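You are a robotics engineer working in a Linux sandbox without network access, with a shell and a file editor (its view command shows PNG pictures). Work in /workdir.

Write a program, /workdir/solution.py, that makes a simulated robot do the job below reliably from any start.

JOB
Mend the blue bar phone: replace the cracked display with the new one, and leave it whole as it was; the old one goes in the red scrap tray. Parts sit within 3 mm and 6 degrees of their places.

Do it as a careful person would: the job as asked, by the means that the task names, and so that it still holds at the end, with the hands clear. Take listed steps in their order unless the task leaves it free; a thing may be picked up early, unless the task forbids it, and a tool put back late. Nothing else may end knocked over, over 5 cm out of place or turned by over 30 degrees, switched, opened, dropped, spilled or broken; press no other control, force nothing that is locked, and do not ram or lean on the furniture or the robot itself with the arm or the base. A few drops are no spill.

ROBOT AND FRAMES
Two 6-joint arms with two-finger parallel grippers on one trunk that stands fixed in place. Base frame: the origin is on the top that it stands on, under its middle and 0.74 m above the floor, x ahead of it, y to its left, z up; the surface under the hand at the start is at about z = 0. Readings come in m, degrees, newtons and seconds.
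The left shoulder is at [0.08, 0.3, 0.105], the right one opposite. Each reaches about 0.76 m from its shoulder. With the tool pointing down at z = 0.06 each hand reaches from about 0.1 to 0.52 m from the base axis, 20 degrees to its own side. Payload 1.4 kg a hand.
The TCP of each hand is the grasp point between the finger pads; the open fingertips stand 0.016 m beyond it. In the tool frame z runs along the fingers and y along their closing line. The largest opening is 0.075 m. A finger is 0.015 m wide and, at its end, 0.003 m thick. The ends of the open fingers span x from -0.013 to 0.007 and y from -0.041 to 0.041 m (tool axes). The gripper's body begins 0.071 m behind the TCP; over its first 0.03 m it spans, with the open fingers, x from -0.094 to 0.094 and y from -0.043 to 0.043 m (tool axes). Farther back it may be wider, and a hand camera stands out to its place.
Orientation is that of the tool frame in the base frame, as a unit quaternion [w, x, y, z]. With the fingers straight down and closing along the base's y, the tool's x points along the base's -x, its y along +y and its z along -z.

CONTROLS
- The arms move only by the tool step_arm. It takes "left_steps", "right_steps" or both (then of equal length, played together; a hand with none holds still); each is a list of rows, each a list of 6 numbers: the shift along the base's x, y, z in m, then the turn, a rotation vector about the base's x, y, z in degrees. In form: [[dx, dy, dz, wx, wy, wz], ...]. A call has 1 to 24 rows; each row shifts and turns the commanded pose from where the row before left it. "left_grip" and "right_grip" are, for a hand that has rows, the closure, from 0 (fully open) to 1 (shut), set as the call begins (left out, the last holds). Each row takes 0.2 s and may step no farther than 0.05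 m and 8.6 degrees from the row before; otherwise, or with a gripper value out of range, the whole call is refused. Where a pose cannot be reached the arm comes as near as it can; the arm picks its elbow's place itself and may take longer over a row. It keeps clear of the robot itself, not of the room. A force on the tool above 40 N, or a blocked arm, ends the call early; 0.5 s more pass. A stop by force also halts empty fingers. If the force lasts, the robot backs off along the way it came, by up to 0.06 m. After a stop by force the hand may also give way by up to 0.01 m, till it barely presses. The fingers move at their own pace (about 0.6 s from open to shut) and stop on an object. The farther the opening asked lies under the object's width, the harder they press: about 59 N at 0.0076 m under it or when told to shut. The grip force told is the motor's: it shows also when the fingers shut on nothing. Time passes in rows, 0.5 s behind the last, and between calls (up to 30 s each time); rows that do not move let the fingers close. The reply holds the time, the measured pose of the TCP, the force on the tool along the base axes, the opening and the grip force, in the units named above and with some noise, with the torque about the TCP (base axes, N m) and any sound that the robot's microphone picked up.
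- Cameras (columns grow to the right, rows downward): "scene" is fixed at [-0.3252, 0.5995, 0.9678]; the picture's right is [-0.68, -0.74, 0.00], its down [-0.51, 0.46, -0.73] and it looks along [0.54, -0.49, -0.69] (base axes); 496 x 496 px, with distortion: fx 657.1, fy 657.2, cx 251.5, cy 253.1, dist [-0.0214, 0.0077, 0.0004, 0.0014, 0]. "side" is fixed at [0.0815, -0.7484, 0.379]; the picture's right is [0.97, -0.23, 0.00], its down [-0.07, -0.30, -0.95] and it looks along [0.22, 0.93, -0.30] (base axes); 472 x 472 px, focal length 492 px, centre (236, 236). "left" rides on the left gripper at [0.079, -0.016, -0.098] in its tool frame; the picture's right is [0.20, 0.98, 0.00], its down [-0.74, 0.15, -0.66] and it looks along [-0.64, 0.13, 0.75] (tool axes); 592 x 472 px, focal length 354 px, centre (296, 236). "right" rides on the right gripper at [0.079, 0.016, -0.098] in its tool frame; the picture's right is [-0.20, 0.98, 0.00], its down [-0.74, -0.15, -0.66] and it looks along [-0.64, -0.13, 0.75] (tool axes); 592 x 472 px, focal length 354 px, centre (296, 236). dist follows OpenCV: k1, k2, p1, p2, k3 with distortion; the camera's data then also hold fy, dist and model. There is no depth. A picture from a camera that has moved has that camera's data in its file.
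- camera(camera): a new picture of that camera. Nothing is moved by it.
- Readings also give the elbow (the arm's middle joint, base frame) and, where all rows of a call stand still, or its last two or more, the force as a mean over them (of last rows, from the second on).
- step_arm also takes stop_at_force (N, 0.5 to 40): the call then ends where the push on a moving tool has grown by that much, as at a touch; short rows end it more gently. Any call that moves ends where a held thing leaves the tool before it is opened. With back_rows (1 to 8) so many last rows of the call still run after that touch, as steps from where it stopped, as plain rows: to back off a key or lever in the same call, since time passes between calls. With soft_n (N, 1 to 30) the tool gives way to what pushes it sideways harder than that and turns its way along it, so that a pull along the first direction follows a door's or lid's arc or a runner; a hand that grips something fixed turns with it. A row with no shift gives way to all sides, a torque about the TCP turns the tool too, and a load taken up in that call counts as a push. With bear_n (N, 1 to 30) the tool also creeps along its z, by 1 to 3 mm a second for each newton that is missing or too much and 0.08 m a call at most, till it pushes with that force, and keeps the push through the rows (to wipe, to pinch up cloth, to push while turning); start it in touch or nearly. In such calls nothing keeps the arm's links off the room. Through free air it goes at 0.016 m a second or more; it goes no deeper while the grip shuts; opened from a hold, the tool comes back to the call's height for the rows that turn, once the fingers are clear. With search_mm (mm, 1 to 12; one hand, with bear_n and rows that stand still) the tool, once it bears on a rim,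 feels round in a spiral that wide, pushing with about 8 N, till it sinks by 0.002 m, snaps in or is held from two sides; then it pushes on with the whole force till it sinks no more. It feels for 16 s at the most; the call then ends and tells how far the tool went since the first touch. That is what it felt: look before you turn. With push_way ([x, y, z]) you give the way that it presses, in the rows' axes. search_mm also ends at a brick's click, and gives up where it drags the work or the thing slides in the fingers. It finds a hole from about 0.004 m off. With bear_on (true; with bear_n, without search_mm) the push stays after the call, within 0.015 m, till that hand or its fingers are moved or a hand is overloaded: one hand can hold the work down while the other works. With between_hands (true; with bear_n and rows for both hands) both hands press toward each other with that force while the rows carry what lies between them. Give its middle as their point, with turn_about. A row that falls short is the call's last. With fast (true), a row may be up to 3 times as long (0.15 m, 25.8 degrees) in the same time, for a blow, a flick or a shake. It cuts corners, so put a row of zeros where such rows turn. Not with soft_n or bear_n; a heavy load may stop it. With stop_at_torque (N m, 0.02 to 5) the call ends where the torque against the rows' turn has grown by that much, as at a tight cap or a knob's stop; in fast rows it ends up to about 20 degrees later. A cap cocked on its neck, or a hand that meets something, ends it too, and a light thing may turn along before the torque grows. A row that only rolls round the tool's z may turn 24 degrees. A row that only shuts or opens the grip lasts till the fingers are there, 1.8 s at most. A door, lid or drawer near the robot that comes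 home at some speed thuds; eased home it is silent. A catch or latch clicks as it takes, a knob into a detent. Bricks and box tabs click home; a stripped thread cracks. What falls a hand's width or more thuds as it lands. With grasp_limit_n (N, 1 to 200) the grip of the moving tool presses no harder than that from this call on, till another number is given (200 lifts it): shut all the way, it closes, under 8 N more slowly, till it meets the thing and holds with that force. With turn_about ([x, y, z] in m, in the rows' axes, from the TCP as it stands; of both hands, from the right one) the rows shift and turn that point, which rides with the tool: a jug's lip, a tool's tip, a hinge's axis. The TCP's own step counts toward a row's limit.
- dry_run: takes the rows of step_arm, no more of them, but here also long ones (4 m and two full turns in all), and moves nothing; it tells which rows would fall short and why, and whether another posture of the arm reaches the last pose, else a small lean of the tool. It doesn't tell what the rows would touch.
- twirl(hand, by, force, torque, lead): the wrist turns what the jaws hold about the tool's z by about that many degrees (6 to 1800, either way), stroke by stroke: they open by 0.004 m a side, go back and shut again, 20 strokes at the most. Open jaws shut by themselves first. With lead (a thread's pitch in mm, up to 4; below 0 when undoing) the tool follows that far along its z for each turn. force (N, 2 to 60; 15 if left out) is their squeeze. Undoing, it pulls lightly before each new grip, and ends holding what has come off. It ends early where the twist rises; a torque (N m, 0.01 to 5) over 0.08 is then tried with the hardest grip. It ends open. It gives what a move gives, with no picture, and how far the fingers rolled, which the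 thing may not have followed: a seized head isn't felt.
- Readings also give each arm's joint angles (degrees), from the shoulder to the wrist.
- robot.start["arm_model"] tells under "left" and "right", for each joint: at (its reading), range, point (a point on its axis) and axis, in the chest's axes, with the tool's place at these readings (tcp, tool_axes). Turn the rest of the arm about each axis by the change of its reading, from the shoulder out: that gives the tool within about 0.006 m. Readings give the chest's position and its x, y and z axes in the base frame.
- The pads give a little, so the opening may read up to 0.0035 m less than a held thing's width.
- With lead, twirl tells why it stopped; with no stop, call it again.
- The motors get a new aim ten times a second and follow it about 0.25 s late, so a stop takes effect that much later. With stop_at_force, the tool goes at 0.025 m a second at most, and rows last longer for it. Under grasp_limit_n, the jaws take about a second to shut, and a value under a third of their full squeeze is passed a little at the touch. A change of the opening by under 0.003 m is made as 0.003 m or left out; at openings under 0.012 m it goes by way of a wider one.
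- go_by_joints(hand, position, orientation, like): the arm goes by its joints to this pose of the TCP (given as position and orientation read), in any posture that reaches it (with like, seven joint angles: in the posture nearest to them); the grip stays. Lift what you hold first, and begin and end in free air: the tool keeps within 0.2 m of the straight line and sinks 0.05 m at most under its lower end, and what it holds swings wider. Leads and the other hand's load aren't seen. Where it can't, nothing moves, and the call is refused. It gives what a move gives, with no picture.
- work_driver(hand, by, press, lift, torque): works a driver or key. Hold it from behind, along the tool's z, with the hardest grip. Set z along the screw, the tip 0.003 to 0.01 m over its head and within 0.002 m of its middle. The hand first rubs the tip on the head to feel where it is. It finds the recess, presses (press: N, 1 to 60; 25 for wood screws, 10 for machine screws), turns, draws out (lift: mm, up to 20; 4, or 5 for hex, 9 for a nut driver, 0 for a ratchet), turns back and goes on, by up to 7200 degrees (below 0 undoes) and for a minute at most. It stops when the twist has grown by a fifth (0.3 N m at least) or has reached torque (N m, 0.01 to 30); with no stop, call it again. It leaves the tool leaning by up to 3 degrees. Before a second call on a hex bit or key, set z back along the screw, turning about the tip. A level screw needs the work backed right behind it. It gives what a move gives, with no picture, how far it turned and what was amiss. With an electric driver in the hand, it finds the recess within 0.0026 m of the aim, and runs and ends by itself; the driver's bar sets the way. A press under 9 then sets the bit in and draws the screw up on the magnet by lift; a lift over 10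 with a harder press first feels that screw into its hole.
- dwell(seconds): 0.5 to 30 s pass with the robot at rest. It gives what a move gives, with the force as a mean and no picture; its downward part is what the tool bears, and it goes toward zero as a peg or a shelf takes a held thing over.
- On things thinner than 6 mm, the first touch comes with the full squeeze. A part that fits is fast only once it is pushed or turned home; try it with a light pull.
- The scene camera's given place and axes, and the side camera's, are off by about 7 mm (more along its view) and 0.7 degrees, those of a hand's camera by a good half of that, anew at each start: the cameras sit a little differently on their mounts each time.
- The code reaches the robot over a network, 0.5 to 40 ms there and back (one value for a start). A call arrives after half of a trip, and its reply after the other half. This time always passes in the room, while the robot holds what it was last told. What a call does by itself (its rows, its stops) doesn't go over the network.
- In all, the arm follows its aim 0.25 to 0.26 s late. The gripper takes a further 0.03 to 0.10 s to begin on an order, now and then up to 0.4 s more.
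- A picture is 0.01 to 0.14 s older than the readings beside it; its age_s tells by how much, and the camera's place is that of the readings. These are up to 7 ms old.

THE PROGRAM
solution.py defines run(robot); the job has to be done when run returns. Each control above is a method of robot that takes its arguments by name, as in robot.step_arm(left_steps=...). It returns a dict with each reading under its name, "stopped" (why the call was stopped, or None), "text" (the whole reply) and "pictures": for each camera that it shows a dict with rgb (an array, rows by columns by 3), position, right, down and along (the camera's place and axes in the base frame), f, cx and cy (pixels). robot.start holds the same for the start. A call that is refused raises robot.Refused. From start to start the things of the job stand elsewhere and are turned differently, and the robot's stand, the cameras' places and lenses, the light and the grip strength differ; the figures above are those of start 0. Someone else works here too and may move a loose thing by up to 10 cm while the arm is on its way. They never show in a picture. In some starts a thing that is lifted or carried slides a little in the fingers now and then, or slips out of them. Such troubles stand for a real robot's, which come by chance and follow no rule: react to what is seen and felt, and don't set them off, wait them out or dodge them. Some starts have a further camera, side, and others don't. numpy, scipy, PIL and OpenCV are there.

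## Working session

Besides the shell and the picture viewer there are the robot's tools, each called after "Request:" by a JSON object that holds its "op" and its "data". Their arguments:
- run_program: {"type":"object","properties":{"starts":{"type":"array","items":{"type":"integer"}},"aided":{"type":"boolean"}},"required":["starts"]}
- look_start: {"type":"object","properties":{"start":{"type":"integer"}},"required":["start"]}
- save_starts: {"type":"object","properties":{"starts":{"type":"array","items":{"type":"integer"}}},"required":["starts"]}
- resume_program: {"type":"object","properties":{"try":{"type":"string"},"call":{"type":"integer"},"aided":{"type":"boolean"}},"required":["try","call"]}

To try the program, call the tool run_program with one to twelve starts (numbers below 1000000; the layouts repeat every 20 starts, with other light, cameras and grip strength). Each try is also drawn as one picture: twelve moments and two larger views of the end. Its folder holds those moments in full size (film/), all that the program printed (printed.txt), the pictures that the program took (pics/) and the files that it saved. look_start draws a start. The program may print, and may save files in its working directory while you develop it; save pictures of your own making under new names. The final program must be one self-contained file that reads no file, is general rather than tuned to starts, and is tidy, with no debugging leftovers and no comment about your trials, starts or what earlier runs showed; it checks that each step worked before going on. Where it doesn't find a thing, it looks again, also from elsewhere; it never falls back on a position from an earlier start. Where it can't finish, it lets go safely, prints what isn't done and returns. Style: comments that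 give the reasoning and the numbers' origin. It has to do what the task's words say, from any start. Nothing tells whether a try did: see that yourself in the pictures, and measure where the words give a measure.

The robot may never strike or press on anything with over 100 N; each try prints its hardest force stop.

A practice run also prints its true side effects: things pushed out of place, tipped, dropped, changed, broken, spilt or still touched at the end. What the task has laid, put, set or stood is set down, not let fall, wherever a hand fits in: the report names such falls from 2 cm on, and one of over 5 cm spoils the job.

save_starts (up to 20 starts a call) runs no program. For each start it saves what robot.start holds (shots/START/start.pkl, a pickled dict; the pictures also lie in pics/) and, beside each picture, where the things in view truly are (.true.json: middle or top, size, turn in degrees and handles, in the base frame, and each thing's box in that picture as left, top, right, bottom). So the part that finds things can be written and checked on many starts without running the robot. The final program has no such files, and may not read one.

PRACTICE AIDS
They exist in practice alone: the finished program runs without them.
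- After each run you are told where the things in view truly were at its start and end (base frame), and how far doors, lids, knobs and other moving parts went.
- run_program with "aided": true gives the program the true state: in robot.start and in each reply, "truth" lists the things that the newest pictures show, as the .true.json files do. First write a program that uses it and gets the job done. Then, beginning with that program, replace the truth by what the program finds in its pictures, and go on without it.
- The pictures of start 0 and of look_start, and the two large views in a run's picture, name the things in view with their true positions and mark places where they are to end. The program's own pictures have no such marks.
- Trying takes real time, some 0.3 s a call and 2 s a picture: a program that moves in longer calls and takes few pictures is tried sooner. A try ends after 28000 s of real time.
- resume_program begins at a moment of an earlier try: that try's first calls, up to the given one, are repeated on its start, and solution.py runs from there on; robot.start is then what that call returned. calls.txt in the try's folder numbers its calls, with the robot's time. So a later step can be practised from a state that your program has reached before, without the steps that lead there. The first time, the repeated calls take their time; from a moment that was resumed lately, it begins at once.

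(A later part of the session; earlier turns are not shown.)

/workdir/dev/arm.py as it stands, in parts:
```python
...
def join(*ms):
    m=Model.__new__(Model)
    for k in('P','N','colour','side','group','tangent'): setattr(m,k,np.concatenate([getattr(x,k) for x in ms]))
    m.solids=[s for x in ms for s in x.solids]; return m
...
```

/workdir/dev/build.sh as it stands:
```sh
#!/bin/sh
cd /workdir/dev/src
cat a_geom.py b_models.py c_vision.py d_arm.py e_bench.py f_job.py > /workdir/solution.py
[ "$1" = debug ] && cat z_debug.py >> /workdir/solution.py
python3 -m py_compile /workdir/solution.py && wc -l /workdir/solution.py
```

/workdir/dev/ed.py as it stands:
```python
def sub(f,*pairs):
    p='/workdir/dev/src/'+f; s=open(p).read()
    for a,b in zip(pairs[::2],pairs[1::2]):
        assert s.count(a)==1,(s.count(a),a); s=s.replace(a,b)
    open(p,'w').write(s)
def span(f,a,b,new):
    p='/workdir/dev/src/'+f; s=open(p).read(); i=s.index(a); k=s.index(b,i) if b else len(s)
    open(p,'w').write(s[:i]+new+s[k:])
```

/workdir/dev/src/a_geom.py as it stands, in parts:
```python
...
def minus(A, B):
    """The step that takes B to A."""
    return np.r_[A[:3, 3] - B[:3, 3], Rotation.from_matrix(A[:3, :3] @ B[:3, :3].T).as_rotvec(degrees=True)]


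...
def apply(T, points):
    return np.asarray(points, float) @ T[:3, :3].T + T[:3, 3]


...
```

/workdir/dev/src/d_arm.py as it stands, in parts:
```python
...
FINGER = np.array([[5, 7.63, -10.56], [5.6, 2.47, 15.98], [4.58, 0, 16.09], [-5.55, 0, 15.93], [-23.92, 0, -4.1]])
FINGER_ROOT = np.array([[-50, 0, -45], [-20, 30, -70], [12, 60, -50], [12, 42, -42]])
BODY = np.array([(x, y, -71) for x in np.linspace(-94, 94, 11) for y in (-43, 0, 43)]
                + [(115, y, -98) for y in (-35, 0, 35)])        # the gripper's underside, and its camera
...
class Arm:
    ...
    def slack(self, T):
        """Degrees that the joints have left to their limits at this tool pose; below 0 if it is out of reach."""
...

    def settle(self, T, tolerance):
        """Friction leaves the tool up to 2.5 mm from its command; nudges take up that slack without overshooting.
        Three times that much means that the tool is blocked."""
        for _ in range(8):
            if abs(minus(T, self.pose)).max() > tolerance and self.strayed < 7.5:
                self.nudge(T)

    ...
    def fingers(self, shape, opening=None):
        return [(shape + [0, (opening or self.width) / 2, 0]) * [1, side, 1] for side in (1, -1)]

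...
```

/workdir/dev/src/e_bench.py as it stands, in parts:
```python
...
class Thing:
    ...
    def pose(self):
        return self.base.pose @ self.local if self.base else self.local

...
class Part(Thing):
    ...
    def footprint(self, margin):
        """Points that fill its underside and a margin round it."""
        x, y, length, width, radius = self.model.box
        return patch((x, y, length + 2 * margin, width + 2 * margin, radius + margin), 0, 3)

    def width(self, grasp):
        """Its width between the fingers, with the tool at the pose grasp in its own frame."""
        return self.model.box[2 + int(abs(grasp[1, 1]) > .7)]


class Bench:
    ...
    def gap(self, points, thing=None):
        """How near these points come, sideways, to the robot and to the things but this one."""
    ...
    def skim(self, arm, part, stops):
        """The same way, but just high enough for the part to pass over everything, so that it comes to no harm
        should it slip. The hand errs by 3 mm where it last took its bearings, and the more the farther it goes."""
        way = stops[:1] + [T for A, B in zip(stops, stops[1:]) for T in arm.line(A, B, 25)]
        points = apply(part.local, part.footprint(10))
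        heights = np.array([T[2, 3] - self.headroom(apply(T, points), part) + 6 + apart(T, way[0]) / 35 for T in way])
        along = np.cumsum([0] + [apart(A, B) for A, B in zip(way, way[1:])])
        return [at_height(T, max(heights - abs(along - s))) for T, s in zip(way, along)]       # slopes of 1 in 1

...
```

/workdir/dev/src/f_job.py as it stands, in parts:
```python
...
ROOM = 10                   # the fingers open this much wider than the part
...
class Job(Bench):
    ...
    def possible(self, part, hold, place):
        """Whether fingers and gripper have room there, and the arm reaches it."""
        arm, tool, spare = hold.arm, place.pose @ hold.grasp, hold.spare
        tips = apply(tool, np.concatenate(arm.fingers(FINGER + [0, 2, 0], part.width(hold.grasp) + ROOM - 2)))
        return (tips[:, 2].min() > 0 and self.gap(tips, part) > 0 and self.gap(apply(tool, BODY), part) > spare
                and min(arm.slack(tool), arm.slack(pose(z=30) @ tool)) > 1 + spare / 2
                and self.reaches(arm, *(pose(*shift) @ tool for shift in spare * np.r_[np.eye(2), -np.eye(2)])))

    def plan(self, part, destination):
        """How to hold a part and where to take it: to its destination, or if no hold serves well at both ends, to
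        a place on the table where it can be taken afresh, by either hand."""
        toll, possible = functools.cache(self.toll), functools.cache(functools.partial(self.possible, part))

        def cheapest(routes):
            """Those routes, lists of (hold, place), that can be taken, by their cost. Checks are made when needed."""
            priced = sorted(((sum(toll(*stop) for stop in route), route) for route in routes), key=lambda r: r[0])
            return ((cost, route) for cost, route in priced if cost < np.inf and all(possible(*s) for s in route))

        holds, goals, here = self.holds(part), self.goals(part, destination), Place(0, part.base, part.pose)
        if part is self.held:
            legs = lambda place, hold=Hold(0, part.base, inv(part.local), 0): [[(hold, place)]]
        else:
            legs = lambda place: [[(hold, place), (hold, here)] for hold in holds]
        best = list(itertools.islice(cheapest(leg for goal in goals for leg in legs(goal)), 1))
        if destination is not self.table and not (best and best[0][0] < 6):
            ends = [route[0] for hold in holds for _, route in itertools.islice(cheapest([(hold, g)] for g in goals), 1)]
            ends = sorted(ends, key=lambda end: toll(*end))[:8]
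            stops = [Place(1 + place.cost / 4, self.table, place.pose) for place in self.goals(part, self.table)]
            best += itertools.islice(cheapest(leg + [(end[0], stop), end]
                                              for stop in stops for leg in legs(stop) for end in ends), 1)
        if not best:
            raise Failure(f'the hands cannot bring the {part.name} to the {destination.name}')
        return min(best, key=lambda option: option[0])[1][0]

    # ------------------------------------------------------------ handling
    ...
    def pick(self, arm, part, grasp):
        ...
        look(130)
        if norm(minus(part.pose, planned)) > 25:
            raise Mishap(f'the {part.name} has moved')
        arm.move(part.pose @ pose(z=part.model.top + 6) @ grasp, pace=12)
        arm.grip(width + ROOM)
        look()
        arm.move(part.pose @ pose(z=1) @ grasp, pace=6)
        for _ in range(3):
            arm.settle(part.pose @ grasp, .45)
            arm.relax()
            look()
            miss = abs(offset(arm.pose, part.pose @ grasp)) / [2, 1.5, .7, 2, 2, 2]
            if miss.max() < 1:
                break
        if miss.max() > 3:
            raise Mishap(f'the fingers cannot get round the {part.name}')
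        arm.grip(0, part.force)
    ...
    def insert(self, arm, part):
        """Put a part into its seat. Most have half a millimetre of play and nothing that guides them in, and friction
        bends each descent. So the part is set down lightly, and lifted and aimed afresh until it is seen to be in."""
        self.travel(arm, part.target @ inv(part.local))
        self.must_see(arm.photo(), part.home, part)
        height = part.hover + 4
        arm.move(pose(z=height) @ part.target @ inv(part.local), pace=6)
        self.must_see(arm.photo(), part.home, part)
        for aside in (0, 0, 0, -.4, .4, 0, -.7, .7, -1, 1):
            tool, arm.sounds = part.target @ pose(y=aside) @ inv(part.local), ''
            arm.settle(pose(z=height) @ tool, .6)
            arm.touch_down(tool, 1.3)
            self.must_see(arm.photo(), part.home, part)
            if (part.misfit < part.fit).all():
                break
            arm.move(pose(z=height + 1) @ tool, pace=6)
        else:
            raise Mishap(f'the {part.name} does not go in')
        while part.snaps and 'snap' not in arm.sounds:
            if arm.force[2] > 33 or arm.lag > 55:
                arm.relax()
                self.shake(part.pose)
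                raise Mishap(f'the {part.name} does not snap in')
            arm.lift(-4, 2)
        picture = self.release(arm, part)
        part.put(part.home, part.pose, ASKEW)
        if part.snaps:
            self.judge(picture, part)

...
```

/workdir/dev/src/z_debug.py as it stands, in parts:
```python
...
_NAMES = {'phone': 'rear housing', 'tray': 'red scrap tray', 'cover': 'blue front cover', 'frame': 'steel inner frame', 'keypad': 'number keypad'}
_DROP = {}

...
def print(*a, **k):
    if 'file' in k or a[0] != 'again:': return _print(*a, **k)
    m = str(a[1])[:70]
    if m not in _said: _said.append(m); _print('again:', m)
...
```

```bash
cd /workdir/runs; cat 024_start0/plans.txt
```

```text
0 cpu 1 dry 12  | cov ry0 t0>tab(358 -226 y1 t0) | fra ry0 t0>tab(358 -298 y1 t0) | cra ry0 t0>tra(223 92 y64 t0) | new ry0 t0>pho | fra ry0 t0>pho | cov ry0 t0>pho
1 cpu 13 dry 350  | cov ry0 t0>tab(352 -178 y0 t0) | fra ry0 t0>tab(352 -250 y0 t0) | cra ry0 t0>tab(247 -16 y60 t0) | cra ly-90 t0>tra(232 212 y57 t0) | new ry0 t0>pho | fra ry0 t0>pho | cov ry0 t0>pho
2 cpu 1 dry 12  | cov ry0 t0>tab(307 -223 y-0 t0) | fra ry0 t0>tab(307 -295 y-0 t0) | cra ry0 t0>tra(225 41 y53 t0) | new ry90 t0>pho | fra ry0 t0>pho | cov ry0 t0>pho
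3 cpu 8 dry 322  | cov ry0 t0>tab(352 -265 y0 t0) | fra ry0 t0>tab(247 -175 y0 t0) | cra ry0 t0>tab(250 -13 y60 t0) | cra ly-90 t0>tra(233 333 y116 t0) | new ry90 t0>pho | fra ry0 t0>pho | cov ry0 t0>pho
4 cpu 4 dry 187  | cov ry0 t0>tab(304 -226 y2 t0) | fra ry0 t0>tab(310 -37 y2 t0) | cra ly-180 t10>tra(271 248 y168 t0) | new ry90 t0>pho | fra ry0 t0>pho | cov ry0 t0>pho
5 cpu 2 dry 42  | cov ry0 t0>tab(259 -169 y4 t0) | fra ry0 t0>tab(232 17 y4 t0) | cra ly-90 t0>tra(258 144 y63 t0) | new ly90 t0>tab(202 86 y-114 t0) | new ly0 t0>pho | fra ry0 t0>pho | cov ry0 t0>pho
6 cpu 1 dry 12  | cov ry0 t0>tab(202 -199 y1 t0) | fra ry0 t0>tab(151 -124 y1 t0) | cra ly-90 t0>tra(246 126 y61 t0) | new ry90 t0>pho | fra ry0 t0>pho | cov ry0 t0>pho
7 cpu 1 dry 12  | cov ly0 t0>tab(253 218 y-1 t0) | fra ly0 t0>tab(253 29 y-1 t0) | cra ly0 t0>tra(68 494 y96 t0) | new ly-90 t0>pho | fra ly0 t0>pho | cov ly0 t0>pho
8 cpu 7 dry 203  | cov ry0 t0>tab(361 -229 y4 t0) | fra ry0 t0>tab(361 -301 y4 t0) | cra ry90 t10>tra(294 160 y-137 t0) | new ry-90 t0>pho | fra ry0 t0>pho | cov ry0 t0>pho
9 cpu 1 dry 32  | cov ry0 t0>tab(241 -226 y-2 t0) | fra ry0 t0>tab(238 -37 y-2 t0) | cra ly-90 t10>tra(249 255 y81 t0) | new ry90 t0>pho | fra ry0 t0>pho | cov ry0 t0>pho
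10 cpu 1 dry 12  | cov ry0 t0>tab(256 -169 y-1 t0) | fra ry0 t0>tab(256 20 y-1 t0) | cra ly-90 t0>tra(274 241 y85 t0) | new ly0 t0>pho | fra ry0 t0>pho | cov ry0 t0>pho
11 cpu 2 dry 35  | cov ry0 t0>tab(349 -223 y2 t0) | fra ry0 t0>tab(349 -295 y2 t0) | cra ry0 t10>tra(312 125 y45 t0) | new ly0 t0>tab(349 -31 y-53 t0) | new ry90 t0>pho | fra ry0 t0>pho | cov ry0 t0>pho
12 cpu 1 dry 26  | cov ry0 t0>tab(346 -175 y-1 t0) | fra ry0 t0>tab(346 -247 y-1 t0) | cra ry0 t0>tra(274 53 y61 t0) | new ry-180 t0>tab(232 -79 y-78 t0) | new ry90 t0>pho | fra ry0 t0>pho | cov ry0 t0>pho
13 cpu 6 dry 121  | cov ry0 t0>tab(310 -223 y2 t0) | fra ry0 t0>tab(310 -295 y2 t0) | cra ry0 t0>tab(232 -40 y32 t0) | cra ly-90 t0>tra(169 239 y1 t0) | new ry0 t0>pho | fra ry0 t0>pho | cov ry0 t0>pho
14 cpu 8 dry 249  | cov ry0 t0>tab(349 -175 y-1 t0) | fra ry0 t0>tab(349 -247 y-1 t0) | cra ry0 t10>tra(269 152 y66 t0) | new ly0 t0>tab(238 -25 y-26 t0) | new ry90 t0>pho | fra ry0 t0>pho | cov ry0 t0>pho
15 cpu 2 dry 50  | cov ry0 t0>tab(367 -169 y2 t0) | fra ry0 t0>tab(361 -241 y2 t0) | cra ry0 t0>tra(251 32 y56 t0) | new ry-90 t10>tab(247 -79 y105 t0) | new ry0 t0>pho | fra ry0 t0>pho | cov ry0 t0>pho
16 cpu 1 dry 12  | cov ry0 t0>tab(214 -127 y-4 t0) | fra ry0 t0>tab(208 -199 y-4 t0) | cra ly-90 t0>tra(191 153 y38 t0) | new ry0 t0>pho | fra ry0 t0>pho | cov ry0 t0>pho
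17 cpu 1 dry 12  | cov ly0 t0>tab(355 317 y-3 t0) | fra ly0 t0>tab(340 128 y-3 t0) | cra ly0 t0>tra(175 594 y78 t0) | new ly0 t0>pho | fra ly0 t0>pho | cov ly0 t0>pho
18 cpu 2 dry 32  | cov ry0 t0>tab(205 -250 y-26 t0) | fra ry0 t0>tab(205 68 y4 t0) | cra ry0 t10>tra(145 176 y126 t0) | new ly-180 t0>pho | fra ry0 t0>pho | cov ry0 t0>pho
19 cpu 1 dry 16  | cov ry0 t0>tab(256 -172 y1 t0) | fra ry0 t0>tab(256 17 y1 t0) | cra ly0 t0>tra(280 213 y-33 t0) | new ly0 t0>pho | fra ry0 t0>pho | cov ry0 t0>pho
```

```bash
cd /workdir/dev; python3 - <<'E'
exec(open('ed.py').read())
sub('f_job.py',"[[(hold, place), (hold, here)] for hold in holds]","[[(hold, here), (hold, place)] for hold in holds]",
"        return min(best, key=lambda option: option[0])[1][0]\n","        return next(stop for stop in min(best, key=lambda option: option[0])[1] if stop[1] is not here)\n")
E
./build.sh debug
```

```text
1436 /workdir/solution.py
```

Request:
{"op": "run_program", "data": {"starts": [13,28,12,14], "aided": true}}

```text
start 13: the program ran to its end; ended at 510 s after 436 calls; force stops 0; side effects: none; picture: runs/025_start13/film.png
truly, at the start (base frame, m): new display middle [0.303, -0.039, 0.003], turned -69.0 degrees; call key strip middle [0.3, -0.13, 0.026], turned -90.0 degrees; number keypad middle [0.27, -0.13, 0.026], turned -90.0 degrees; rear housing middle [0.306, -0.13, 0.014], turned -90.0 degrees; steel inner frame middle [0.306, -0.13, 0.02], turned -90.0 degrees; blue front cover middle [0.306, -0.13, 0.023], turned -90.0 degrees; cracked display middle [0.33, -0.13, 0.019], turned -90.0 degrees; bar phone leaflet middle [0.526, -0.099, 0.133], turned -94.0 degrees; red scrap tray middle [0.163, 0.239, 0.01], turned -87.0 degrees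; red pressure plate middle [0.401, -0.57, 0.017], turned 0.0 degrees; screen press leaflet middle [0.569, -0.545, 0.133], turned -90.0 degrees; gold phone body middle [0.246, -0.53, 0.004], turned -90.0 degrees; new white screen middle [0.246, -0.62, 0.015], turned -90.0 degrees
truly, at the end (base frame, m): new display middle [0.331, -0.13, 0.019], turned -90.0 degrees; call key strip middle [0.3, -0.13, 0.026], turned -90.0 degrees; number keypad middle [0.27, -0.13, 0.026], turned -90.0 degrees; rear housing middle [0.306, -0.13, 0.014], turned -90.0 degrees; steel inner frame middle [0.306, -0.13, 0.02], turned -90.0 degrees; blue front cover middle [0.306, -0.13, 0.023], turned -90.0 degrees; cracked display middle [0.165, 0.216, 0.007], turned -87.0 degrees; scrap tray top [0.163, 0.239, 0.004], turned -87.0 degrees; gold phone body middle [0.246, -0.53, 0.004], turned -90.0 degrees; red scrap tray middle [0.163, 0.239, 0.01], turned -87.0 degrees; new white screen middle [0.246, -0.62, 0.015], turned -90.0 degrees; screen rest middle [0.246, -0.62, 0.007], turned -90.0 degrees; red pressure plate middle [0.401, -0.57, 0.017], turned 0.0 degrees; screen press leaflet middle [0.569, -0.545, 0.133], turned -90.0 degrees; bar phone leaflet middle [0.526, -0.099, 0.133], turned -94.0 degrees
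again: the left arm: stopped in row 24 (left hand): the held thing left the t
done
calls 436 pics 73 clock 510 cpu 69 real 674

start 28: the program ran to its end; ended at 640 s after 518 calls; force stops 0; side effects: none; picture: runs/025_start28/film.png
truly, at the start (base frame, m): new display middle [0.119, -0.04, 0.003], turned 45.0 degrees; call key strip middle [0.35, -0.13, 0.026], turned -90.0 degrees; number keypad middle [0.32, -0.13, 0.026], turned -90.0 degrees; rear housing middle [0.356, -0.13, 0.014], turned -90.0 degrees; steel inner frame middle [0.356, -0.13, 0.02], turned -90.0 degrees; blue front cover middle [0.356, -0.13, 0.023], turned -90.0 degrees; cracked display middle [0.38, -0.13, 0.019], turned -90.0 degrees; scrap tray top [0.294, 0.152, 0.004], turned 103.0 degrees; red scrap tray middle [0.294, 0.152, 0.01], turned 103.0 degrees; gold phone body middle [0.296, -0.53, 0.004], turned -90.0 degrees; red pressure plate middle [0.451, -0.57, 0.017], turned 0.0 degrees; bar phone leaflet middle [0.565, -0.038, 0.133], turned -98.0 degrees; screen press leaflet middle [0.619, -0.545, 0.133], turned -90.0 degrees; new white screen middle [0.296, -0.62, 0.015], turned -90.0 degrees; screen rest middle [0.296, -0.62, 0.007], turned -90.0 degrees
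truly, at the end (base frame, m): new display middle [0.381, -0.13, 0.019], turned -90.0 degrees; earpiece middle [0.408, -0.13, 0.025], turned -90.0 degrees; call key strip middle [0.35, -0.13, 0.026], turned -90.0 degrees; number keypad middle [0.32, -0.131, 0.026], turned -90.0 degrees; rear housing middle [0.356, -0.13, 0.014], turned -90.0 degrees; steel inner frame middle [0.356, -0.13, 0.02], turned -90.0 degrees; blue front cover middle [0.356, -0.13, 0.023], turned -90.0 degrees; cracked display middle [0.302, 0.161, 0.007], turned -46.0 degrees; scrap tray top [0.302, 0.162, 0.004], turned 104.0 degrees; gold phone body middle [0.296, -0.53, 0.004], turned -90.0 degrees; new white screen middle [0.296, -0.62, 0.015], turned -90.0 degrees; screen rest middle [0.296, -0.62, 0.007], turned -90.0 degrees; red scrap tray middle [0.302, 0.162, 0.01], turned 104.0 degrees; red pressure plate middle [0.451, -0.57, 0.017], turned 0.0 degrees; screen press leaflet middle [0.619, -0.545, 0.133], turned -90.0 degrees
again: the right arm: stopped in row 17 (right hand): the held thing left the
done
calls 518 pics 80 clock 640 cpu 85 real 807

start 12: the program ran to its end; ended at 465 s after 335 calls; force stops 0; side effects: none; picture: runs/025_start12/film.png
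truly, at the start (base frame, m): new display middle [0.127, -0.015, 0.003], turned -168.0 degrees; call key strip middle [0.35, -0.08, 0.026], turned -90.0 degrees; number keypad middle [0.32, -0.08, 0.026], turned -90.0 degrees; rear housing middle [0.356, -0.08, 0.014], turned -90.0 degrees; steel inner frame middle [0.356, -0.08, 0.02], turned -90.0 degrees; blue front cover middle [0.356, -0.08, 0.023], turned -90.0 degrees; cracked display middle [0.38, -0.08, 0.019], turned -90.0 degrees; scrap tray top [0.271, 0.056, 0.004], turned 148.0 degrees; bar phone leaflet middle [0.566, 0.181, 0.133], turned -93.0 degrees; gold phone body middle [0.296, -0.48, 0.004], turned -90.0 degrees; red pressure plate middle [0.451, -0.52, 0.017], turned 0.0 degrees; red scrap tray middle [0.271, 0.056, 0.01], turned 148.0 degrees; screen press leaflet middle [0.619, -0.495, 0.133], turned -90.0 degrees; new white screen middle [0.296, -0.57, 0.015], turned -90.0 degrees; screen rest middle [0.296, -0.57, 0.007], turned -90.0 degrees
truly, at the end (base frame, m): new display middle [0.38, -0.08, 0.019], turned -90.0 degrees; call key strip middle [0.35, -0.08, 0.026], turned -90.0 degrees; number keypad middle [0.32, -0.08, 0.026], turned -90.0 degrees; rear housing middle [0.356, -0.08, 0.014], turned -90.0 degrees; steel inner frame middle [0.356, -0.08, 0.02], turned -90.0 degrees; blue front cover middle [0.356, -0.08, 0.023], turned -90.0 degrees; cracked display middle [0.274, 0.056, 0.007], turned -32.0 degrees; scrap tray top [0.271, 0.056, 0.004], turned 148.0 degrees; gold phone body middle [0.296, -0.48, 0.004], turned -90.0 degrees; new white screen middle [0.296, -0.57, 0.015], turned -90.0 degrees; screen rest middle [0.296, -0.57, 0.007], turned -90.0 degrees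; red pressure plate middle [0.451, -0.52, 0.017], turned 0.0 degrees; red scrap tray middle [0.271, 0.056, 0.01], turned 148.0 degrees; bar phone leaflet middle [0.566, 0.181, 0.133], turned -93.0 degrees; screen press leaflet middle [0.619, -0.495, 0.133], turned -90.0 degrees
done
calls 335 pics 62 clock 465 cpu 53 real 608

start 14: the program ran to its end; ended at 519 s after 407 calls; force stops 0; side effects: none; picture: runs/025_start14/film.png
truly, at the start (base frame, m): new display middle [0.392, 0.096, 0.003], turned -177.0 degrees; call key strip middle [0.35, -0.08, 0.026], turned -90.0 degrees; number keypad middle [0.32, -0.08, 0.026], turned -90.0 degrees; rear housing middle [0.356, -0.08, 0.014], turned -90.0 degrees; steel inner frame middle [0.356, -0.08, 0.02], turned -90.0 degrees; blue front cover middle [0.356, -0.08, 0.023], turned -90.0 degrees; cracked display middle [0.38, -0.08, 0.019], turned -90.0 degrees; scrap tray top [0.283, 0.151, 0.004], turned 66.0 degrees; red scrap tray middle [0.283, 0.151, 0.01], turned 66.0 degrees; gold phone body middle [0.296, -0.48, 0.004], turned -90.0 degrees; red pressure plate middle [0.451, -0.52, 0.017], turned 0.0 degrees; bar phone leaflet middle [0.579, 0.085, 0.133], turned -99.0 degrees; screen press leaflet middle [0.619, -0.495, 0.133], turned -90.0 degrees
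truly, at the end (base frame, m): new display middle [0.38, -0.08, 0.019], turned -90.0 degrees; earpiece middle [0.408, -0.08, 0.025], turned -90.0 degrees; call key strip middle [0.35, -0.08, 0.026], turned -90.0 degrees; number keypad middle [0.32, -0.08, 0.026], turned -90.0 degrees; rear housing middle [0.356, -0.08, 0.014], turned -90.0 degrees; steel inner frame middle [0.356, -0.08, 0.02], turned -90.0 degrees; blue front cover middle [0.356, -0.08, 0.023], turned -90.0 degrees; cracked display middle [0.273, 0.126, 0.007], turned -25.0 degrees; scrap tray top [0.281, 0.148, 0.004], turned 66.0 degrees; gold phone body middle [0.296, -0.48, 0.004], turned -90.0 degrees; new white screen middle [0.296, -0.57, 0.015], turned -90.0 degrees; screen rest middle [0.296, -0.57, 0.007], turned -90.0 degrees; red scrap tray middle [0.281, 0.148, 0.01], turned 66.0 degrees; red pressure plate middle [0.451, -0.52, 0.017], turned 0.0 degrees; screen press leaflet middle [0.619, -0.495, 0.133], turned -90.0 degrees
done
calls 407 pics 69 clock 519 cpu 57 real 684
```

```bash
cd /workdir/runs; f() { cut -c1-190 $1/log.txt | grep -v "reaches\|route str"; }; f 025_start28 | awk '/lay +[a-z]+ cracked/{f=1} f' | head -22; echo; f 025_start28 | grep -v nudge | awk '/left the/{f=1} f' | head -30; echo; f 025_start13 | grep -v nudge | awk '/left the/{f=1} f' | head -16;
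```

```text
 216   251 lay  right cracked display table (253 29 0.0 y28 t0.0)
 216   251    skim [23 23 24 24 25 25 26 18 11 11 11 11 11 12 12 12 12 12 13 13 13 12 12]
 219   265    #37 see cracked ok 0.97/0.00/1 in hand [-2.1 -0.1 -18.8 -0.3 0.8 0.5]
 221   267    nudge [0.4 0.3 5.6 0.1 -0.1 0.0] cmd [-0.0 -0.7 -1.6 -0.2 -0.2 -0.2]
 222   268    nudge [0.1 0.1 3.9 0.1 -0.1 0.0] cmd [-0.1 -0.8 -1.9 -0.3 -0.1 -0.2]
 223   268    nudge [-0.3 0.3 3.8 0.1 -0.1 0.1] cmd [0.2 -1.1 -3.8 -0.4 -0.0 -0.3]
 224   269    nudge [-1.1 0.8 3.7 0.2 -0.3 0.1] cmd [1.3 -1.9 -5.7 -0.6 0.3 -0.4]
 224   269    touch_down lag 5.7 f [1.3 4.0 3.8] miss [-1.1 0.8 3.7 0.2 -0.3 0.1]
 226   272    grip [48.0] -> 48.1 at (254 30 22.4 y28 t1.1)
 229   274    #38 see cracked ok 0.97/0.29/2 (253 27 0.0 y28 t0.0) derr [-0.6 -0.0 -4.4 -0.1 0.6 -0.0] true(247 42 0 y30 t0)
 231   274    plan left grasp(0 0 19.0 y-90 t0.0) -> tray (299 147 4.0 y45 t0.0)
 231   274 pick  left cracked display (0 0 19.0 y-90 t0.0)
 231   274 park  right
 236   296    grip [57.9] -> 58.0 at (236 54 75.6 y-62 t0.1)
 237   296    #39 see cracked ok 0.97/0.27/2 (242 33 0.0 y32 t0.0) derr [0.2 1.0 -6.4 1.1 0.1 0.0] true(247 42 0 y30 t0)
 239   300    grip [53.9] -> 54.0 at (243 35 32.1 y-58 t0.0)
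 240   300    #40 see cracked ok 0.98/0.00/1 (241 33 0.0 y32 t0.0) derr [0.3 0.6 -0.1 0.2 -0.0 0.1] true(247 42 0 y30 t0)
 242   302    nudge [-0.5 -0.5 0.8 -0.2 0.1 0.1] cmd [-1.4 -0.5 -2.8 0.3 0.2 -0.2]
 243   302    nudge [-0.9 -0.1 -0.8 0.1 0.2 0.1] cmd [-0.5 -0.4 -2.0 0.2 0.0 -0.3]
 244   303    nudge [-0.7 0.2 -0.7 0.3 -0.0 -0.2] cmd [0.2 -0.6 -1.3 -0.0 0.0 -0.2]
 245   304    nudge [-0.3 0.6 -0.4 0.3 -0.0 -0.1] cmd [0.5 -1.2 -0.9 -0.3 0.0 -0.1]
 246   304    nudge [0.6 -0.5 -0.9 -0.2 0.1 0.1] cmd [-0.1 -0.7 0.0 -0.2 -0.1 -0.1]

 316   387    !! stopped in row 17 (right hand): the held thing left the tool; the commanded pose is now the measured one []
 316   387 MISHAP the right arm: stopped in row 17 (right hand): the held thing left the tool; the commanded pose is now the measured one
 316   387 check  keypad
 320   397    grip [75.0] -> 74.7 at (250 -207 53.5 y80 t0.1)
 321   397    #51 see frame ok 0.96/0.17/2 (279 -250 0.0 y-2 t0.0) derr [1.3 -0.6 4.0 -0.4 -1.2 0.1] true(276 -233 0 y0 t0)
 321   397    #51 see keypad ok 0.99/0.00/1 (243 -249 7.2 y-2 t2.1) derr [-0.0 0.0 -0.0 0.0 0.0 0.0] true(241 -233 6 y0 t0)
 321   397    misfit keypad [0.35 1.68] [0.12 -0.26 0.74 -2.03 -0.61 -0.22] TRUE rel [1.0 0.0 0.0] tilt 0 z [0.006, 0.013]
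 321   397    judge keypad frame TRUE rel [1.0 0.0 0.0] tilt 0 z [0.006, 0.013]
 321   397 check  call key strip
 324   400    #52 see frame ok 0.98/0.00/1 (279 -247 0.0 y-2 t0.0) derr [0.7 0.5 0.0 0.6 -0.4 -0.1] true(276 -233 0 y0 t0)
 324   400    #52 see call ke ok 0.92/0.67/25 (273 -247 7.4 y-2 t3.1) derr [-0.0 -0.0 0.0 -0.0 0.0 0.0] true(270 -233 6 y0 t0)
 324   400    misfit call ke [0.48 1.73] [0.19 -0.44 0.86 -1.39 -2.80 -0.27] TRUE rel [0.0 0.0 0.0] tilt 0 z [0.006, 0.013]
 324   400    judge call key strip frame TRUE rel [0.0 0.0 0.0] tilt 0 z [0.006, 0.013]
 324   400 inspect  new display (237 -141 0.0 y13 t0.3) 140.0 3.0
 325   400 park  right
 331   423    grip [75.0] -> 75.0 at (178 -35 134.1 y-60 t0.1)
 332   423    #53 see new dis ok 0.97/0.13/2 (205 -142 4.2 y20 t2.6) derr [0.6 -0.8 -1.9 0.3 -0.0 -0.0] true(212 -128 0 y18 t0)
 334   423    plan right grasp(-0 0 19.0 y0 t0.0) -> phone (384 -141 16.3 y-2 t0.0)
 334   423 pick  right new display (-0 0 19.0 y0 t0.0)
 334   423 park  left
 339   443    grip [53.6] -> 53.8 at (185 -164 74.5 y20 t0.2)
 340   443    #54 see new dis ok 0.99/0.13/2 (219 -144 0.0 y16 t0.0) derr [0.2 -0.5 -1.2 -0.4 0.1 -0.0] true(212 -128 0 y18 t0)
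 342   447    grip [49.6] -> 49.8 at (217 -143 30.7 y16 t0.2)
 343   447    #55 see new dis ok 0.98/0.00/1 (219 -143 0.0 y15 t0.0) derr [-0.2 -0.4 0.5 -0.1 0.2 -0.1] true(212 -128 0 y18 t0)
 345   449    settle [-0.4 -0.1 -0.3 0.3 -0.2 -0.1]
 346   450    relax (218 -143 18.7 y15 t0.2)
 347   450    #56 see new dis ok 0.99/0.00/1 (219 -143 0.0 y15 t0.0) derr [0.3 0.1 0.3 0.1 -0.2 -0.0] true(212 -128 0 y18 t0)
 348   452    grip [0.0 22.0] -> 39.0 at (218 -143 19.0 y15 t0.4)
 350   453    #57 see new dis ok 0.99/0.00/1 in hand [0.6 -0.1 -19.2 -0.2 0.1 0.1]
 351   453    plan right grasp(-1 0 19.2 y-0 t0.3) -> phone (384 -141 16.3 y-2 t0.0)

 242   266    !! stopped in row 24 (left hand): the held thing left the tool; the commanded pose is now the measured one []
 242   266 MISHAP the left arm: stopped in row 24 (left hand): the held thing left the tool; the commanded pose is now the measured one
 242   266 inspect  cracked display (213 226 0.0 y15 t0.4) 140.0 3.0
 243   266 park  left
 248   285    grip [75.0] -> 75.0 at (180 29 133.1 y80 t0.3)
 249   285    #42 see cracked ok 0.84/0.80/89 (229 225 0.0 y23 t0.0) derr [0.9 -0.0 -2.4 -0.8 -0.6 0.3] true(236 227 0 y21 t0)
 252   285    plan left grasp(0 0 19.0 y-90 t0.0) -> tray (168 236 4.0 y4 t0.0)
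 252   285 pick  left cracked display (0 0 19.0 y-90 t0.0)
 252   285 park  right
 255   299    grip [10.0] -> 10.1 at (191 401 144.5 y35 t0.1)
 258   307    grip [57.9] -> 57.6 at (215 232 74.2 y-67 t0.3)
 259   307    #43 see cracked ok 0.97/0.14/2 (234 220 0.0 y19 t0.0) derr [-1.0 -1.6 0.8 -1.4 0.8 0.0] true(236 227 0 y21 t0)
 261   310    grip [53.9] -> 53.6 at (234 220 31.6 y-71 t0.3)
 262   310    #44 see cracked ok 0.97/0.00/1 (234 220 0.0 y19 t0.0) derr [-0.3 -0.0 0.6 -0.0 0.2 0.0] true(236 227 0 y21 t0)
 264   312    settle [-0.4 -0.3 0.2 0.2 0.1 -0.0]
 265   313    relax (233 219 19.1 y-71 t0.2)
```

```bash
cd /workdir/runs; python3 - <<'E'
import glob,re
for r in sorted(glob.glob('025*')):
    L=open(r+'/log.txt').read().splitlines(); n=0; o=[]
    for i,l in enumerate(L):
        if ' nudge ' in l: n+=1
        else:
            if ' settle ' in l: o.append(n)
            if ' settle ' in l and n>=8 and r[-2:] in('28','14'): print('\n'.join(x[12:] for x in L[i-n:i+3]) ) if sum(k>=8 for k in o)<3 else 0
            n=0
    print(r,o)
E
```

```text
025_start12 [1, 8, 2, 8, 8, 2, 1, 8, 8, 5]
025_start13 [6, 3, 6, 8, 2, 1, 4, 8, 7, 2, 3, 2]
  nudge [-0.2 0.0 1.2 0.2 0.0 -0.2] cmd [0.1 -0.4 -3.2 -0.5 -0.0 0.4]
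  nudge [0.2 -0.1 -0.7 -0.0 -0.2 0.1] cmd [-0.1 -0.3 -2.5 -0.4 0.2 0.3]
  nudge [0.1 -0.1 -0.8 -0.2 -0.2 0.1] cmd [-0.2 -0.2 -1.7 -0.3 0.4 0.2]
  nudge [0.0 -0.5 -0.9 -0.1 0.3 -0.0] cmd [-0.2 0.3 -0.8 -0.1 0.2 0.2]
  nudge [-0.6 0.2 -0.2 -0.1 0.4 0.1] cmd [0.4 0.1 -0.6 0.0 -0.2 0.1]
  nudge [1.8 -1.0 -1.6 -0.0 -0.1 -0.1] cmd [-1.4 1.1 1.0 -0.0 -0.2 0.2]
  nudge [-0.2 0.5 -1.4 -0.0 0.0 -0.0] cmd [-1.2 0.6 2.4 -0.0 -0.2 0.2]
  nudge [-1.1 -0.4 -1.1 -0.3 0.3 0.1] cmd [-0.1 1.0 3.5 0.2 -0.4 0.1]
  settle [-1.1 -0.4 -1.1 -0.3 0.3 0.1]
  relax (372 -88 34.5 y-1 t9.7)
  #33 see phone ok 0.98/0.00/1 (351 -86 0.0 y-1 t0.0) derr [-0.1 -0.2 0.1 -0.1 -0.1 0.1] true(356 -80 8 y0 t0)
  nudge [-0.4 -0.5 -2.2 0.1 0.2 0.2] cmd [0.8 -0.9 2.6 0.0 -0.5 -0.2]
  nudge [-0.2 -0.4 -0.9 0.0 0.0 -0.1] cmd [1.0 -0.5 3.5 -0.1 -0.6 -0.1]
  nudge [-0.2 -0.1 0.8 -0.3 -0.1 0.1] cmd [1.2 -0.4 2.7 0.3 -0.5 -0.1]
  nudge [1.2 0.2 0.9 0.1 -0.3 0.1] cmd [0.0 -0.6 1.8 0.1 -0.2 -0.2]
  nudge [-0.7 0.0 -0.2 -0.2 0.1 0.1] cmd [0.7 -0.6 2.0 0.3 -0.2 -0.3]
  nudge [0.7 -0.8 0.3 0.0 -0.2 -0.3] cmd [0.0 0.2 1.7 0.3 -0.1 -0.1]
  nudge [-0.6 -1.1 -0.5 -0.1 0.2 -0.2] cmd [0.6 1.3 2.2 0.4 -0.2 0.1]
  nudge [-0.1 1.2 1.2 0.0 -0.1 -0.1] cmd [0.7 0.1 1.0 0.4 -0.2 0.2]
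  settle [-0.1 1.2 1.2 0.0 -0.1 -0.1]
  nudge [1.0 0.5 10.7 0.1 -0.3 -0.2] cmd [-0.3 -0.4 0.2 0.3 0.1 0.4]
  nudge [0.5 0.1 10.8 0.4 0.0 0.2] cmd [-0.8 -0.5 -1.2 -0.0 0.1 0.2]
025_start14 [1, 1, 8, 7, 3, 7, 2, 3, 5, 8, 4, 6]
  nudge [0.0 -0.3 1.1 -0.2 0.0 0.2] cmd [-0.7 0.5 -3.1 -0.2 0.0 -0.2]
  nudge [0.0 0.1 -1.1 -0.0 -0.1 -0.2] cmd [-0.7 0.4 -2.0 -0.1 0.1 -0.0]
  nudge [0.0 -0.3 -1.1 -0.0 0.0 -0.2] cmd [-0.7 0.7 -0.9 -0.1 0.1 0.2]
  nudge [0.2 -0.3 -0.8 -0.0 0.0 0.2] cmd [-0.9 1.0 -0.1 -0.1 0.1 0.0]
  nudge [0.1 -0.0 -0.7 -0.0 -0.1 0.3] cmd [-1.0 1.0 0.6 -0.1 0.2 -0.3]
  nudge [0.0 0.4 -0.8 -0.0 -0.1 -0.2] cmd [-1.0 0.6 1.4 -0.1 0.3 -0.1]
  nudge [-1.0 -1.6 0.8 -0.3 0.4 -0.3] cmd [-0.0 2.2 0.6 0.1 -0.0 0.2]
  nudge [0.7 0.9 0.7 0.1 -0.2 0.0] cmd [-0.7 1.3 -0.1 0.1 0.1 0.1]
  settle [0.7 0.9 0.7 0.1 -0.2 0.0]
  relax (385 -140 35.6 y-2 t0.2)
  #35 see phone ok 0.92/0.61/25 (360 -140 0.0 y-2 t0.0) derr [0.7 -1.6 0.3 -0.1 -0.1 -0.2] true(356 -130 8 y0 t0)
  nudge [-0.5 -0.5 0.8 -0.2 0.1 0.1] cmd [-1.4 -0.5 -2.8 0.3 0.2 -0.2]
  nudge [-0.9 -0.1 -0.8 0.1 0.2 0.1] cmd [-0.5 -0.4 -2.0 0.2 0.0 -0.3]
  nudge [-0.7 0.2 -0.7 0.3 -0.0 -0.2] cmd [0.2 -0.6 -1.3 -0.0 0.0 -0.2]
  nudge [-0.3 0.6 -0.4 0.3 -0.0 -0.1] cmd [0.5 -1.2 -0.9 -0.3 0.0 -0.1]
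  nudge [0.6 -0.5 -0.9 -0.2 0.1 0.1] cmd [-0.1 -0.7 0.0 -0.2 -0.1 -0.1]
  nudge [0.1 -0.3 -0.7 -0.0 0.1 -0.1] cmd [-0.2 -0.4 0.7 -0.1 -0.2 -0.1]
  nudge [-0.2 -0.4 -0.7 -0.0 0.1 -0.1] cmd [0.0 0.0 1.4 -0.1 -0.3 0.0]
  nudge [-0.2 0.2 -0.4 0.0 0.2 -0.0] cmd [0.2 -0.2 1.8 -0.2 -0.5 0.1]
  settle [-0.2 0.2 -0.4 0.0 0.2 -0.0]
  relax (240 32 18.5 y-58 t0.1)
  #41 see cracked ok 0.98/0.00/1 (240 33 0.0 y32 t0.0) derr [0.0 0.4 0.2 0.2 0.0 0.0] true(247 42 0 y30 t0)
025_start28 [1, 6, 7, 2, 8, 8, 8, 8, 5, 1, 8, 8, 8, 8, 6, 3, 2]
```

```bash
cd /workdir/runs; f() { cut -c1-190 $1/log.txt | grep -v "reaches"; }; f 025_start28 | awk '/lay +[a-z]+ cracked display tray/{f=1} f' | head -22; echo; f 025_start14 | awk '/lay +[a-z]+ cracked display tray/{f=1} f' | head -18;  echo; f 025_start13 | awk '/lay +[a-z]+ cracked display tray/{f=f+1} f>1' | head -18; f 025_start28 | grep "see tray"
```

```text
 255   311 lay  left cracked display tray (299 147 4.0 y45 t0.0)
 255   311    skim [6 6 7 7 7 14 28 29 29 29 29 29 29 30]
 256   315    route strayed 2.8 [1.6 1.9 -1.3 -0.0 -0.2 -0.1]
 257   315    #43 see cracked ok 0.98/0.00/1 in hand [0.2 -0.2 -18.1 -0.4 0.1 90.0]
 257   315    #43 see tray ok 0.79/0.65/29 (300 156 0.0 y-76 t0.0) derr [1.7 0.1 4.3 0.4 -1.2 -0.1] true(297 159 0 y-167 t0)
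 259   318    nudge [-0.0 -0.3 3.8 -0.2 0.0 0.0] cmd [-0.5 0.0 0.2 -0.2 0.1 -0.0]
 260   319    nudge [0.1 -0.6 3.4 -0.1 -0.1 0.0] cmd [-0.6 0.6 -1.4 -0.1 0.3 -0.0]
 261   319    nudge [0.2 -0.5 3.0 -0.1 -0.1 0.0] cmd [-0.8 1.1 -3.0 0.0 0.4 -0.0]
 262   320    nudge [0.2 0.0 2.7 -0.2 0.0 0.0] cmd [-1.0 1.1 -4.7 0.2 0.3 -0.0]
 263   321    nudge [-0.1 -0.5 2.8 -0.1 -0.1 0.0] cmd [-0.9 1.6 -6.8 0.3 0.5 -0.0]
 263   321    touch_down lag 6.8 f [1.1 -1.1 5.9] miss [-0.1 -0.5 2.8 -0.1 -0.1 0.0]
 265   324    grip [51.9] -> 52.1 at (300 156 25.3 y-46 t0.3)
 268   326    #44 see tray ok 0.97/0.47/2 (304 156 0.0 y-74 t0.0) derr [-0.5 -1.7 -1.0 -1.4 0.5 0.1] true(302 162 0 y-166 t0)
 268   326    #44 see cracked ok 0.99/0.62/2 (300 155 4.0 y46 t0.0) derr [-1.5 -0.6 -1.5 -0.4 1.3 0.1] true(302 161 4 y44 t0)
 272   326    plan right grasp(-0 -3 19.6 y-90 t10.0) -> phone (384 -141 16.3 y-2 t0.0)
 272   326 pick  right new display (-0 -3 19.6 y-90 t10.0)
 272   326 park  left
 274   334    route strayed 1.8 [1.3 1.0 0.8 0.1 0.2 -0.2]
 277   346    route strayed 4.1 [2.5 0.8 3.1 0.2 0.0 -0.4]
 278   348    grip [57.9] -> 58.0 at (115 -68 76.5 y47 t9.9)
 279   348    #45 see new dis ok 0.97/0.07/2 (125 -55 0.0 y133 t0.0) derr [-0.7 0.3 -0.8 0.2 0.5 0.1] true(119 -40 0 y135 t0)
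 281   351    grip [53.9] -> 54.0 at (128 -54 31.8 y44 t9.7)

 147   230 lay  right cracked display tray (288 133 4.0 y63 t0.0)
 147   230    skim [23 23 24 24 25 25 26 18 17 18 24 24 24 24 24 24 24 24 22 18 12 13 20 33 33 33 21 33 33 33 33]
 149   238    route strayed 2.0 [-1.9 0.2 -0.7 -0.1 -0.2 0.2]
 150   238    #36 see cracked ok 1.00/0.00/1 in hand [-1.6 -0.2 -19.2 -0.6 10.6 0.2]
 150   238    #36 see tray ok 0.91/0.28/29 (275 154 0.0 y64 t0.0) derr [2.7 -1.7 -1.8 -1.7 -2.4 0.2] true(283 151 0 y156 t0)
 152   242    nudge [0.9 1.1 3.7 0.6 1.7 0.2] cmd [-3.9 1.9 0.3 0.0 0.3 0.2]
 153   242    nudge [-2.1 1.7 2.0 -0.3 0.3 0.3] cmd [-1.8 0.2 0.0 0.2 0.2 0.0]
 154   243    nudge [-1.5 0.9 2.2 0.3 -0.1 0.1] cmd [-0.3 -0.7 -2.2 -0.1 0.1 -0.1]
 155   244    nudge [0.2 0.1 1.8 0.3 -0.1 -0.0] cmd [-0.5 -0.8 -3.8 -0.4 0.2 -0.0]
 156   244    nudge [-0.5 0.3 1.0 -0.0 0.2 -0.0] cmd [0.0 -1.1 -5.0 -0.4 0.1 -0.1]
 157   245    nudge [-1.6 1.1 2.0 -0.0 -0.1 0.2] cmd [1.6 -2.2 -8.0 -0.5 0.2 -0.3]
 158   246    nudge [0.1 0.0 1.5 0.4 0.0 -0.2] cmd [1.5 -2.2 -9.5 -0.8 0.1 -0.1]
 158   246    touch_down lag 9.5 f [0.9 2.3 3.3] miss [0.1 0.0 1.5 0.4 0.0 -0.2]
 160   249    grip [48.1] -> 48.0 at (268 142 24.8 y64 t10.9)
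 163   252    #37 see tray ok 0.91/0.45/22 (275 156 0.0 y65 t0.0) derr [0.4 1.2 -2.6 0.8 -0.2 -0.0] true(283 152 0 y156 t0)
 163   252    #37 see cracked ok 0.99/0.00/1 (270 142 4.0 y65 t0.0) derr [-1.0 -1.4 0.3 -1.2 0.5 0.1] true(280 142 4 y66 t0)
 164   252    !! None ['left hand would fall short: row 5, 6, 7, 8, 9, 10, 11, 12, 13 (row 5: the arm would meet the other arm; short by 0.017 m and 8.0 degrees; no clear posture reach']
 165   252    !! None ['left hand would fall short: row 5, 6, 7, 8, 9, 10, 11, 12, 13, 14 (row 5: the arm would meet the other arm; short by 0.006 m and 3.0 degrees; no clear posture r']

 270   317 lay  left cracked display tray (158 226 4.0 y4 t0.0)
 270   317    skim [6 7 10 26 27 27 28 28]
 271   319    route strayed 2.0 [0.9 -1.6 -0.8 -0.2 0.1 0.1]
 272   319    #47 see cracked ok 0.94/0.78/25 in hand [-0.6 -0.2 -19.0 -0.6 -0.5 89.6]
 272   319    #47 see tray ok 0.89/0.84/26 (163 230 0.0 y-89 t0.0) derr [3.8 0.3 -0.4 0.3 -2.9 -0.2] true(163 239 0 y3 t0)
 274   323    nudge [-0.3 -0.1 3.8 0.2 0.3 -0.2] cmd [-0.5 -1.1 0.2 -0.1 0.1 -0.0]
 275   324    nudge [1.2 -1.7 2.0 0.1 -0.0 -0.1] cmd [-1.7 0.6 -0.0 -0.1 0.2 0.1]
 276   324    nudge [-0.2 -0.9 1.2 -0.1 -0.2 -0.1] cmd [-1.5 1.5 -1.2 -0.1 0.3 0.2]
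 277   325    nudge [-0.1 -0.1 0.9 -0.3 0.3 0.0] cmd [-1.4 1.6 -2.9 0.2 0.1 0.1]
 278   326    nudge [0.1 -0.6 0.8 -0.3 -0.1 0.0] cmd [-1.5 2.2 -4.8 0.5 0.1 0.1]
 279   327    nudge [0.2 -0.4 0.7 -0.3 -0.1 0.2] cmd [-1.7 2.6 -6.7 0.8 0.2 -0.0]
 279   327    touch_down lag 6.7 f [0.2 0.2 6.4] miss [0.2 -0.4 0.7 -0.3 -0.1 0.2]
 281   330    grip [51.9] -> 52.1 at (164 206 24.1 y-89 t0.4)
 284   332    #48 see tray ok 0.96/0.00/1 (162 230 0.0 y-89 t0.0) derr [-1.0 -0.1 0.4 0.0 0.7 -0.0] true(163 239 0 y3 t0)
 284   332    #48 see cracked ok 0.98/0.00/1 (161 209 4.0 y1 t0.0) derr [-1.1 0.5 -1.2 0.5 1.0 0.1] true(165 216 4 y3 t0)
 286   332    plan right grasp(-0 0 19.0 y0 t0.0) -> phone (328 -128 16.3 y1 t0.0)
 286   332 pick  right new display (-0 0 19.0 y0 t0.0)
 286   332 park  left
  51   125    #18 see tray ok 1.00/0.00/1 (299 147 0.0 y-75 t0.0) derr [-0.6 -1.4 9.6 -1.1 0.7 0.2] true(294 152 0 y-167 t0)
 257   315    #43 see tray ok 0.79/0.65/29 (300 156 0.0 y-76 t0.0) derr [1.7 0.1 4.3 0.4 -1.2 -0.1] true(297 159 0 y-167 t0)
 268   326    #44 see tray ok 0.97/0.47/2 (304 156 0.0 y-74 t0.0) derr [-0.5 -1.7 -1.0 -1.4 0.5 0.1] true(302 162 0 y-166 t0)
```

```bash
cd /workdir/dev; python3 - <<'E'
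exec(open('ed.py').read())
sub('d_arm.py',"FINGER_ROOT = ","""FINGER_SOLID = np.linspace(*([(x, y, z) for x in (back, 5.6) for y in (0, thickness)]
                             for back, thickness, z in ((-5.6, 3, 16), (-24, 6.4, -4))), 5).reshape(-1, 3)
FINGER_ROOT = """,
"""    def settle(self, T, tolerance):
""","""    def settle(self, T, aside, above):
""","""            if abs(minus(T, self.pose)).max() > tolerance and self.strayed < 7.5:
""","""            if (abs(minus(T, self.pose)) > [aside, aside, above, .8, .8, .6]).any() and self.strayed < 7.5:
""")
sub('e_bench.py',"part.footprint(10))","part.footprint(20))")
sub('f_job.py',"arm.fingers(FINGER + [0, 2, 0], part.width(hold.grasp) + ROOM - 2)","arm.fingers(FINGER_SOLID, part.width(hold.grasp) + ROOM)",
"""tips[:, 2].min() > 0 and self.gap(tips, part) > 0 and self.gap(apply(tool, BODY), part) > spare
                and min(""","""tips[:, 2].min() > 0 and self.gap(tips, part) > spare / 2
                and self.gap(apply(tool, BODY), part) > spare and min(""",
"""spare and min(arm.slack(tool), arm.slack(pose(z=30) @ tool)) > 1 + spare / 2""","""spare
                and min(arm.slack(tool), arm.slack(pose(z=30) @ tool)) > 1 + spare / 2""",
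"arm.settle(part.pose @ grasp, .45)","arm.settle(part.pose @ grasp, 1.1, .45)",
"arm.settle(pose(z=height) @ tool, .6)","arm.settle(pose(z=height) @ tool, .6, 1.5)")
sub('z_debug.py',"_DROP = {}","_DROP = {'frame': (1,), 'new display': (1,), 'cover': (2,)}")
E
./build.sh debug
```

```text
1439 /workdir/solution.py
```

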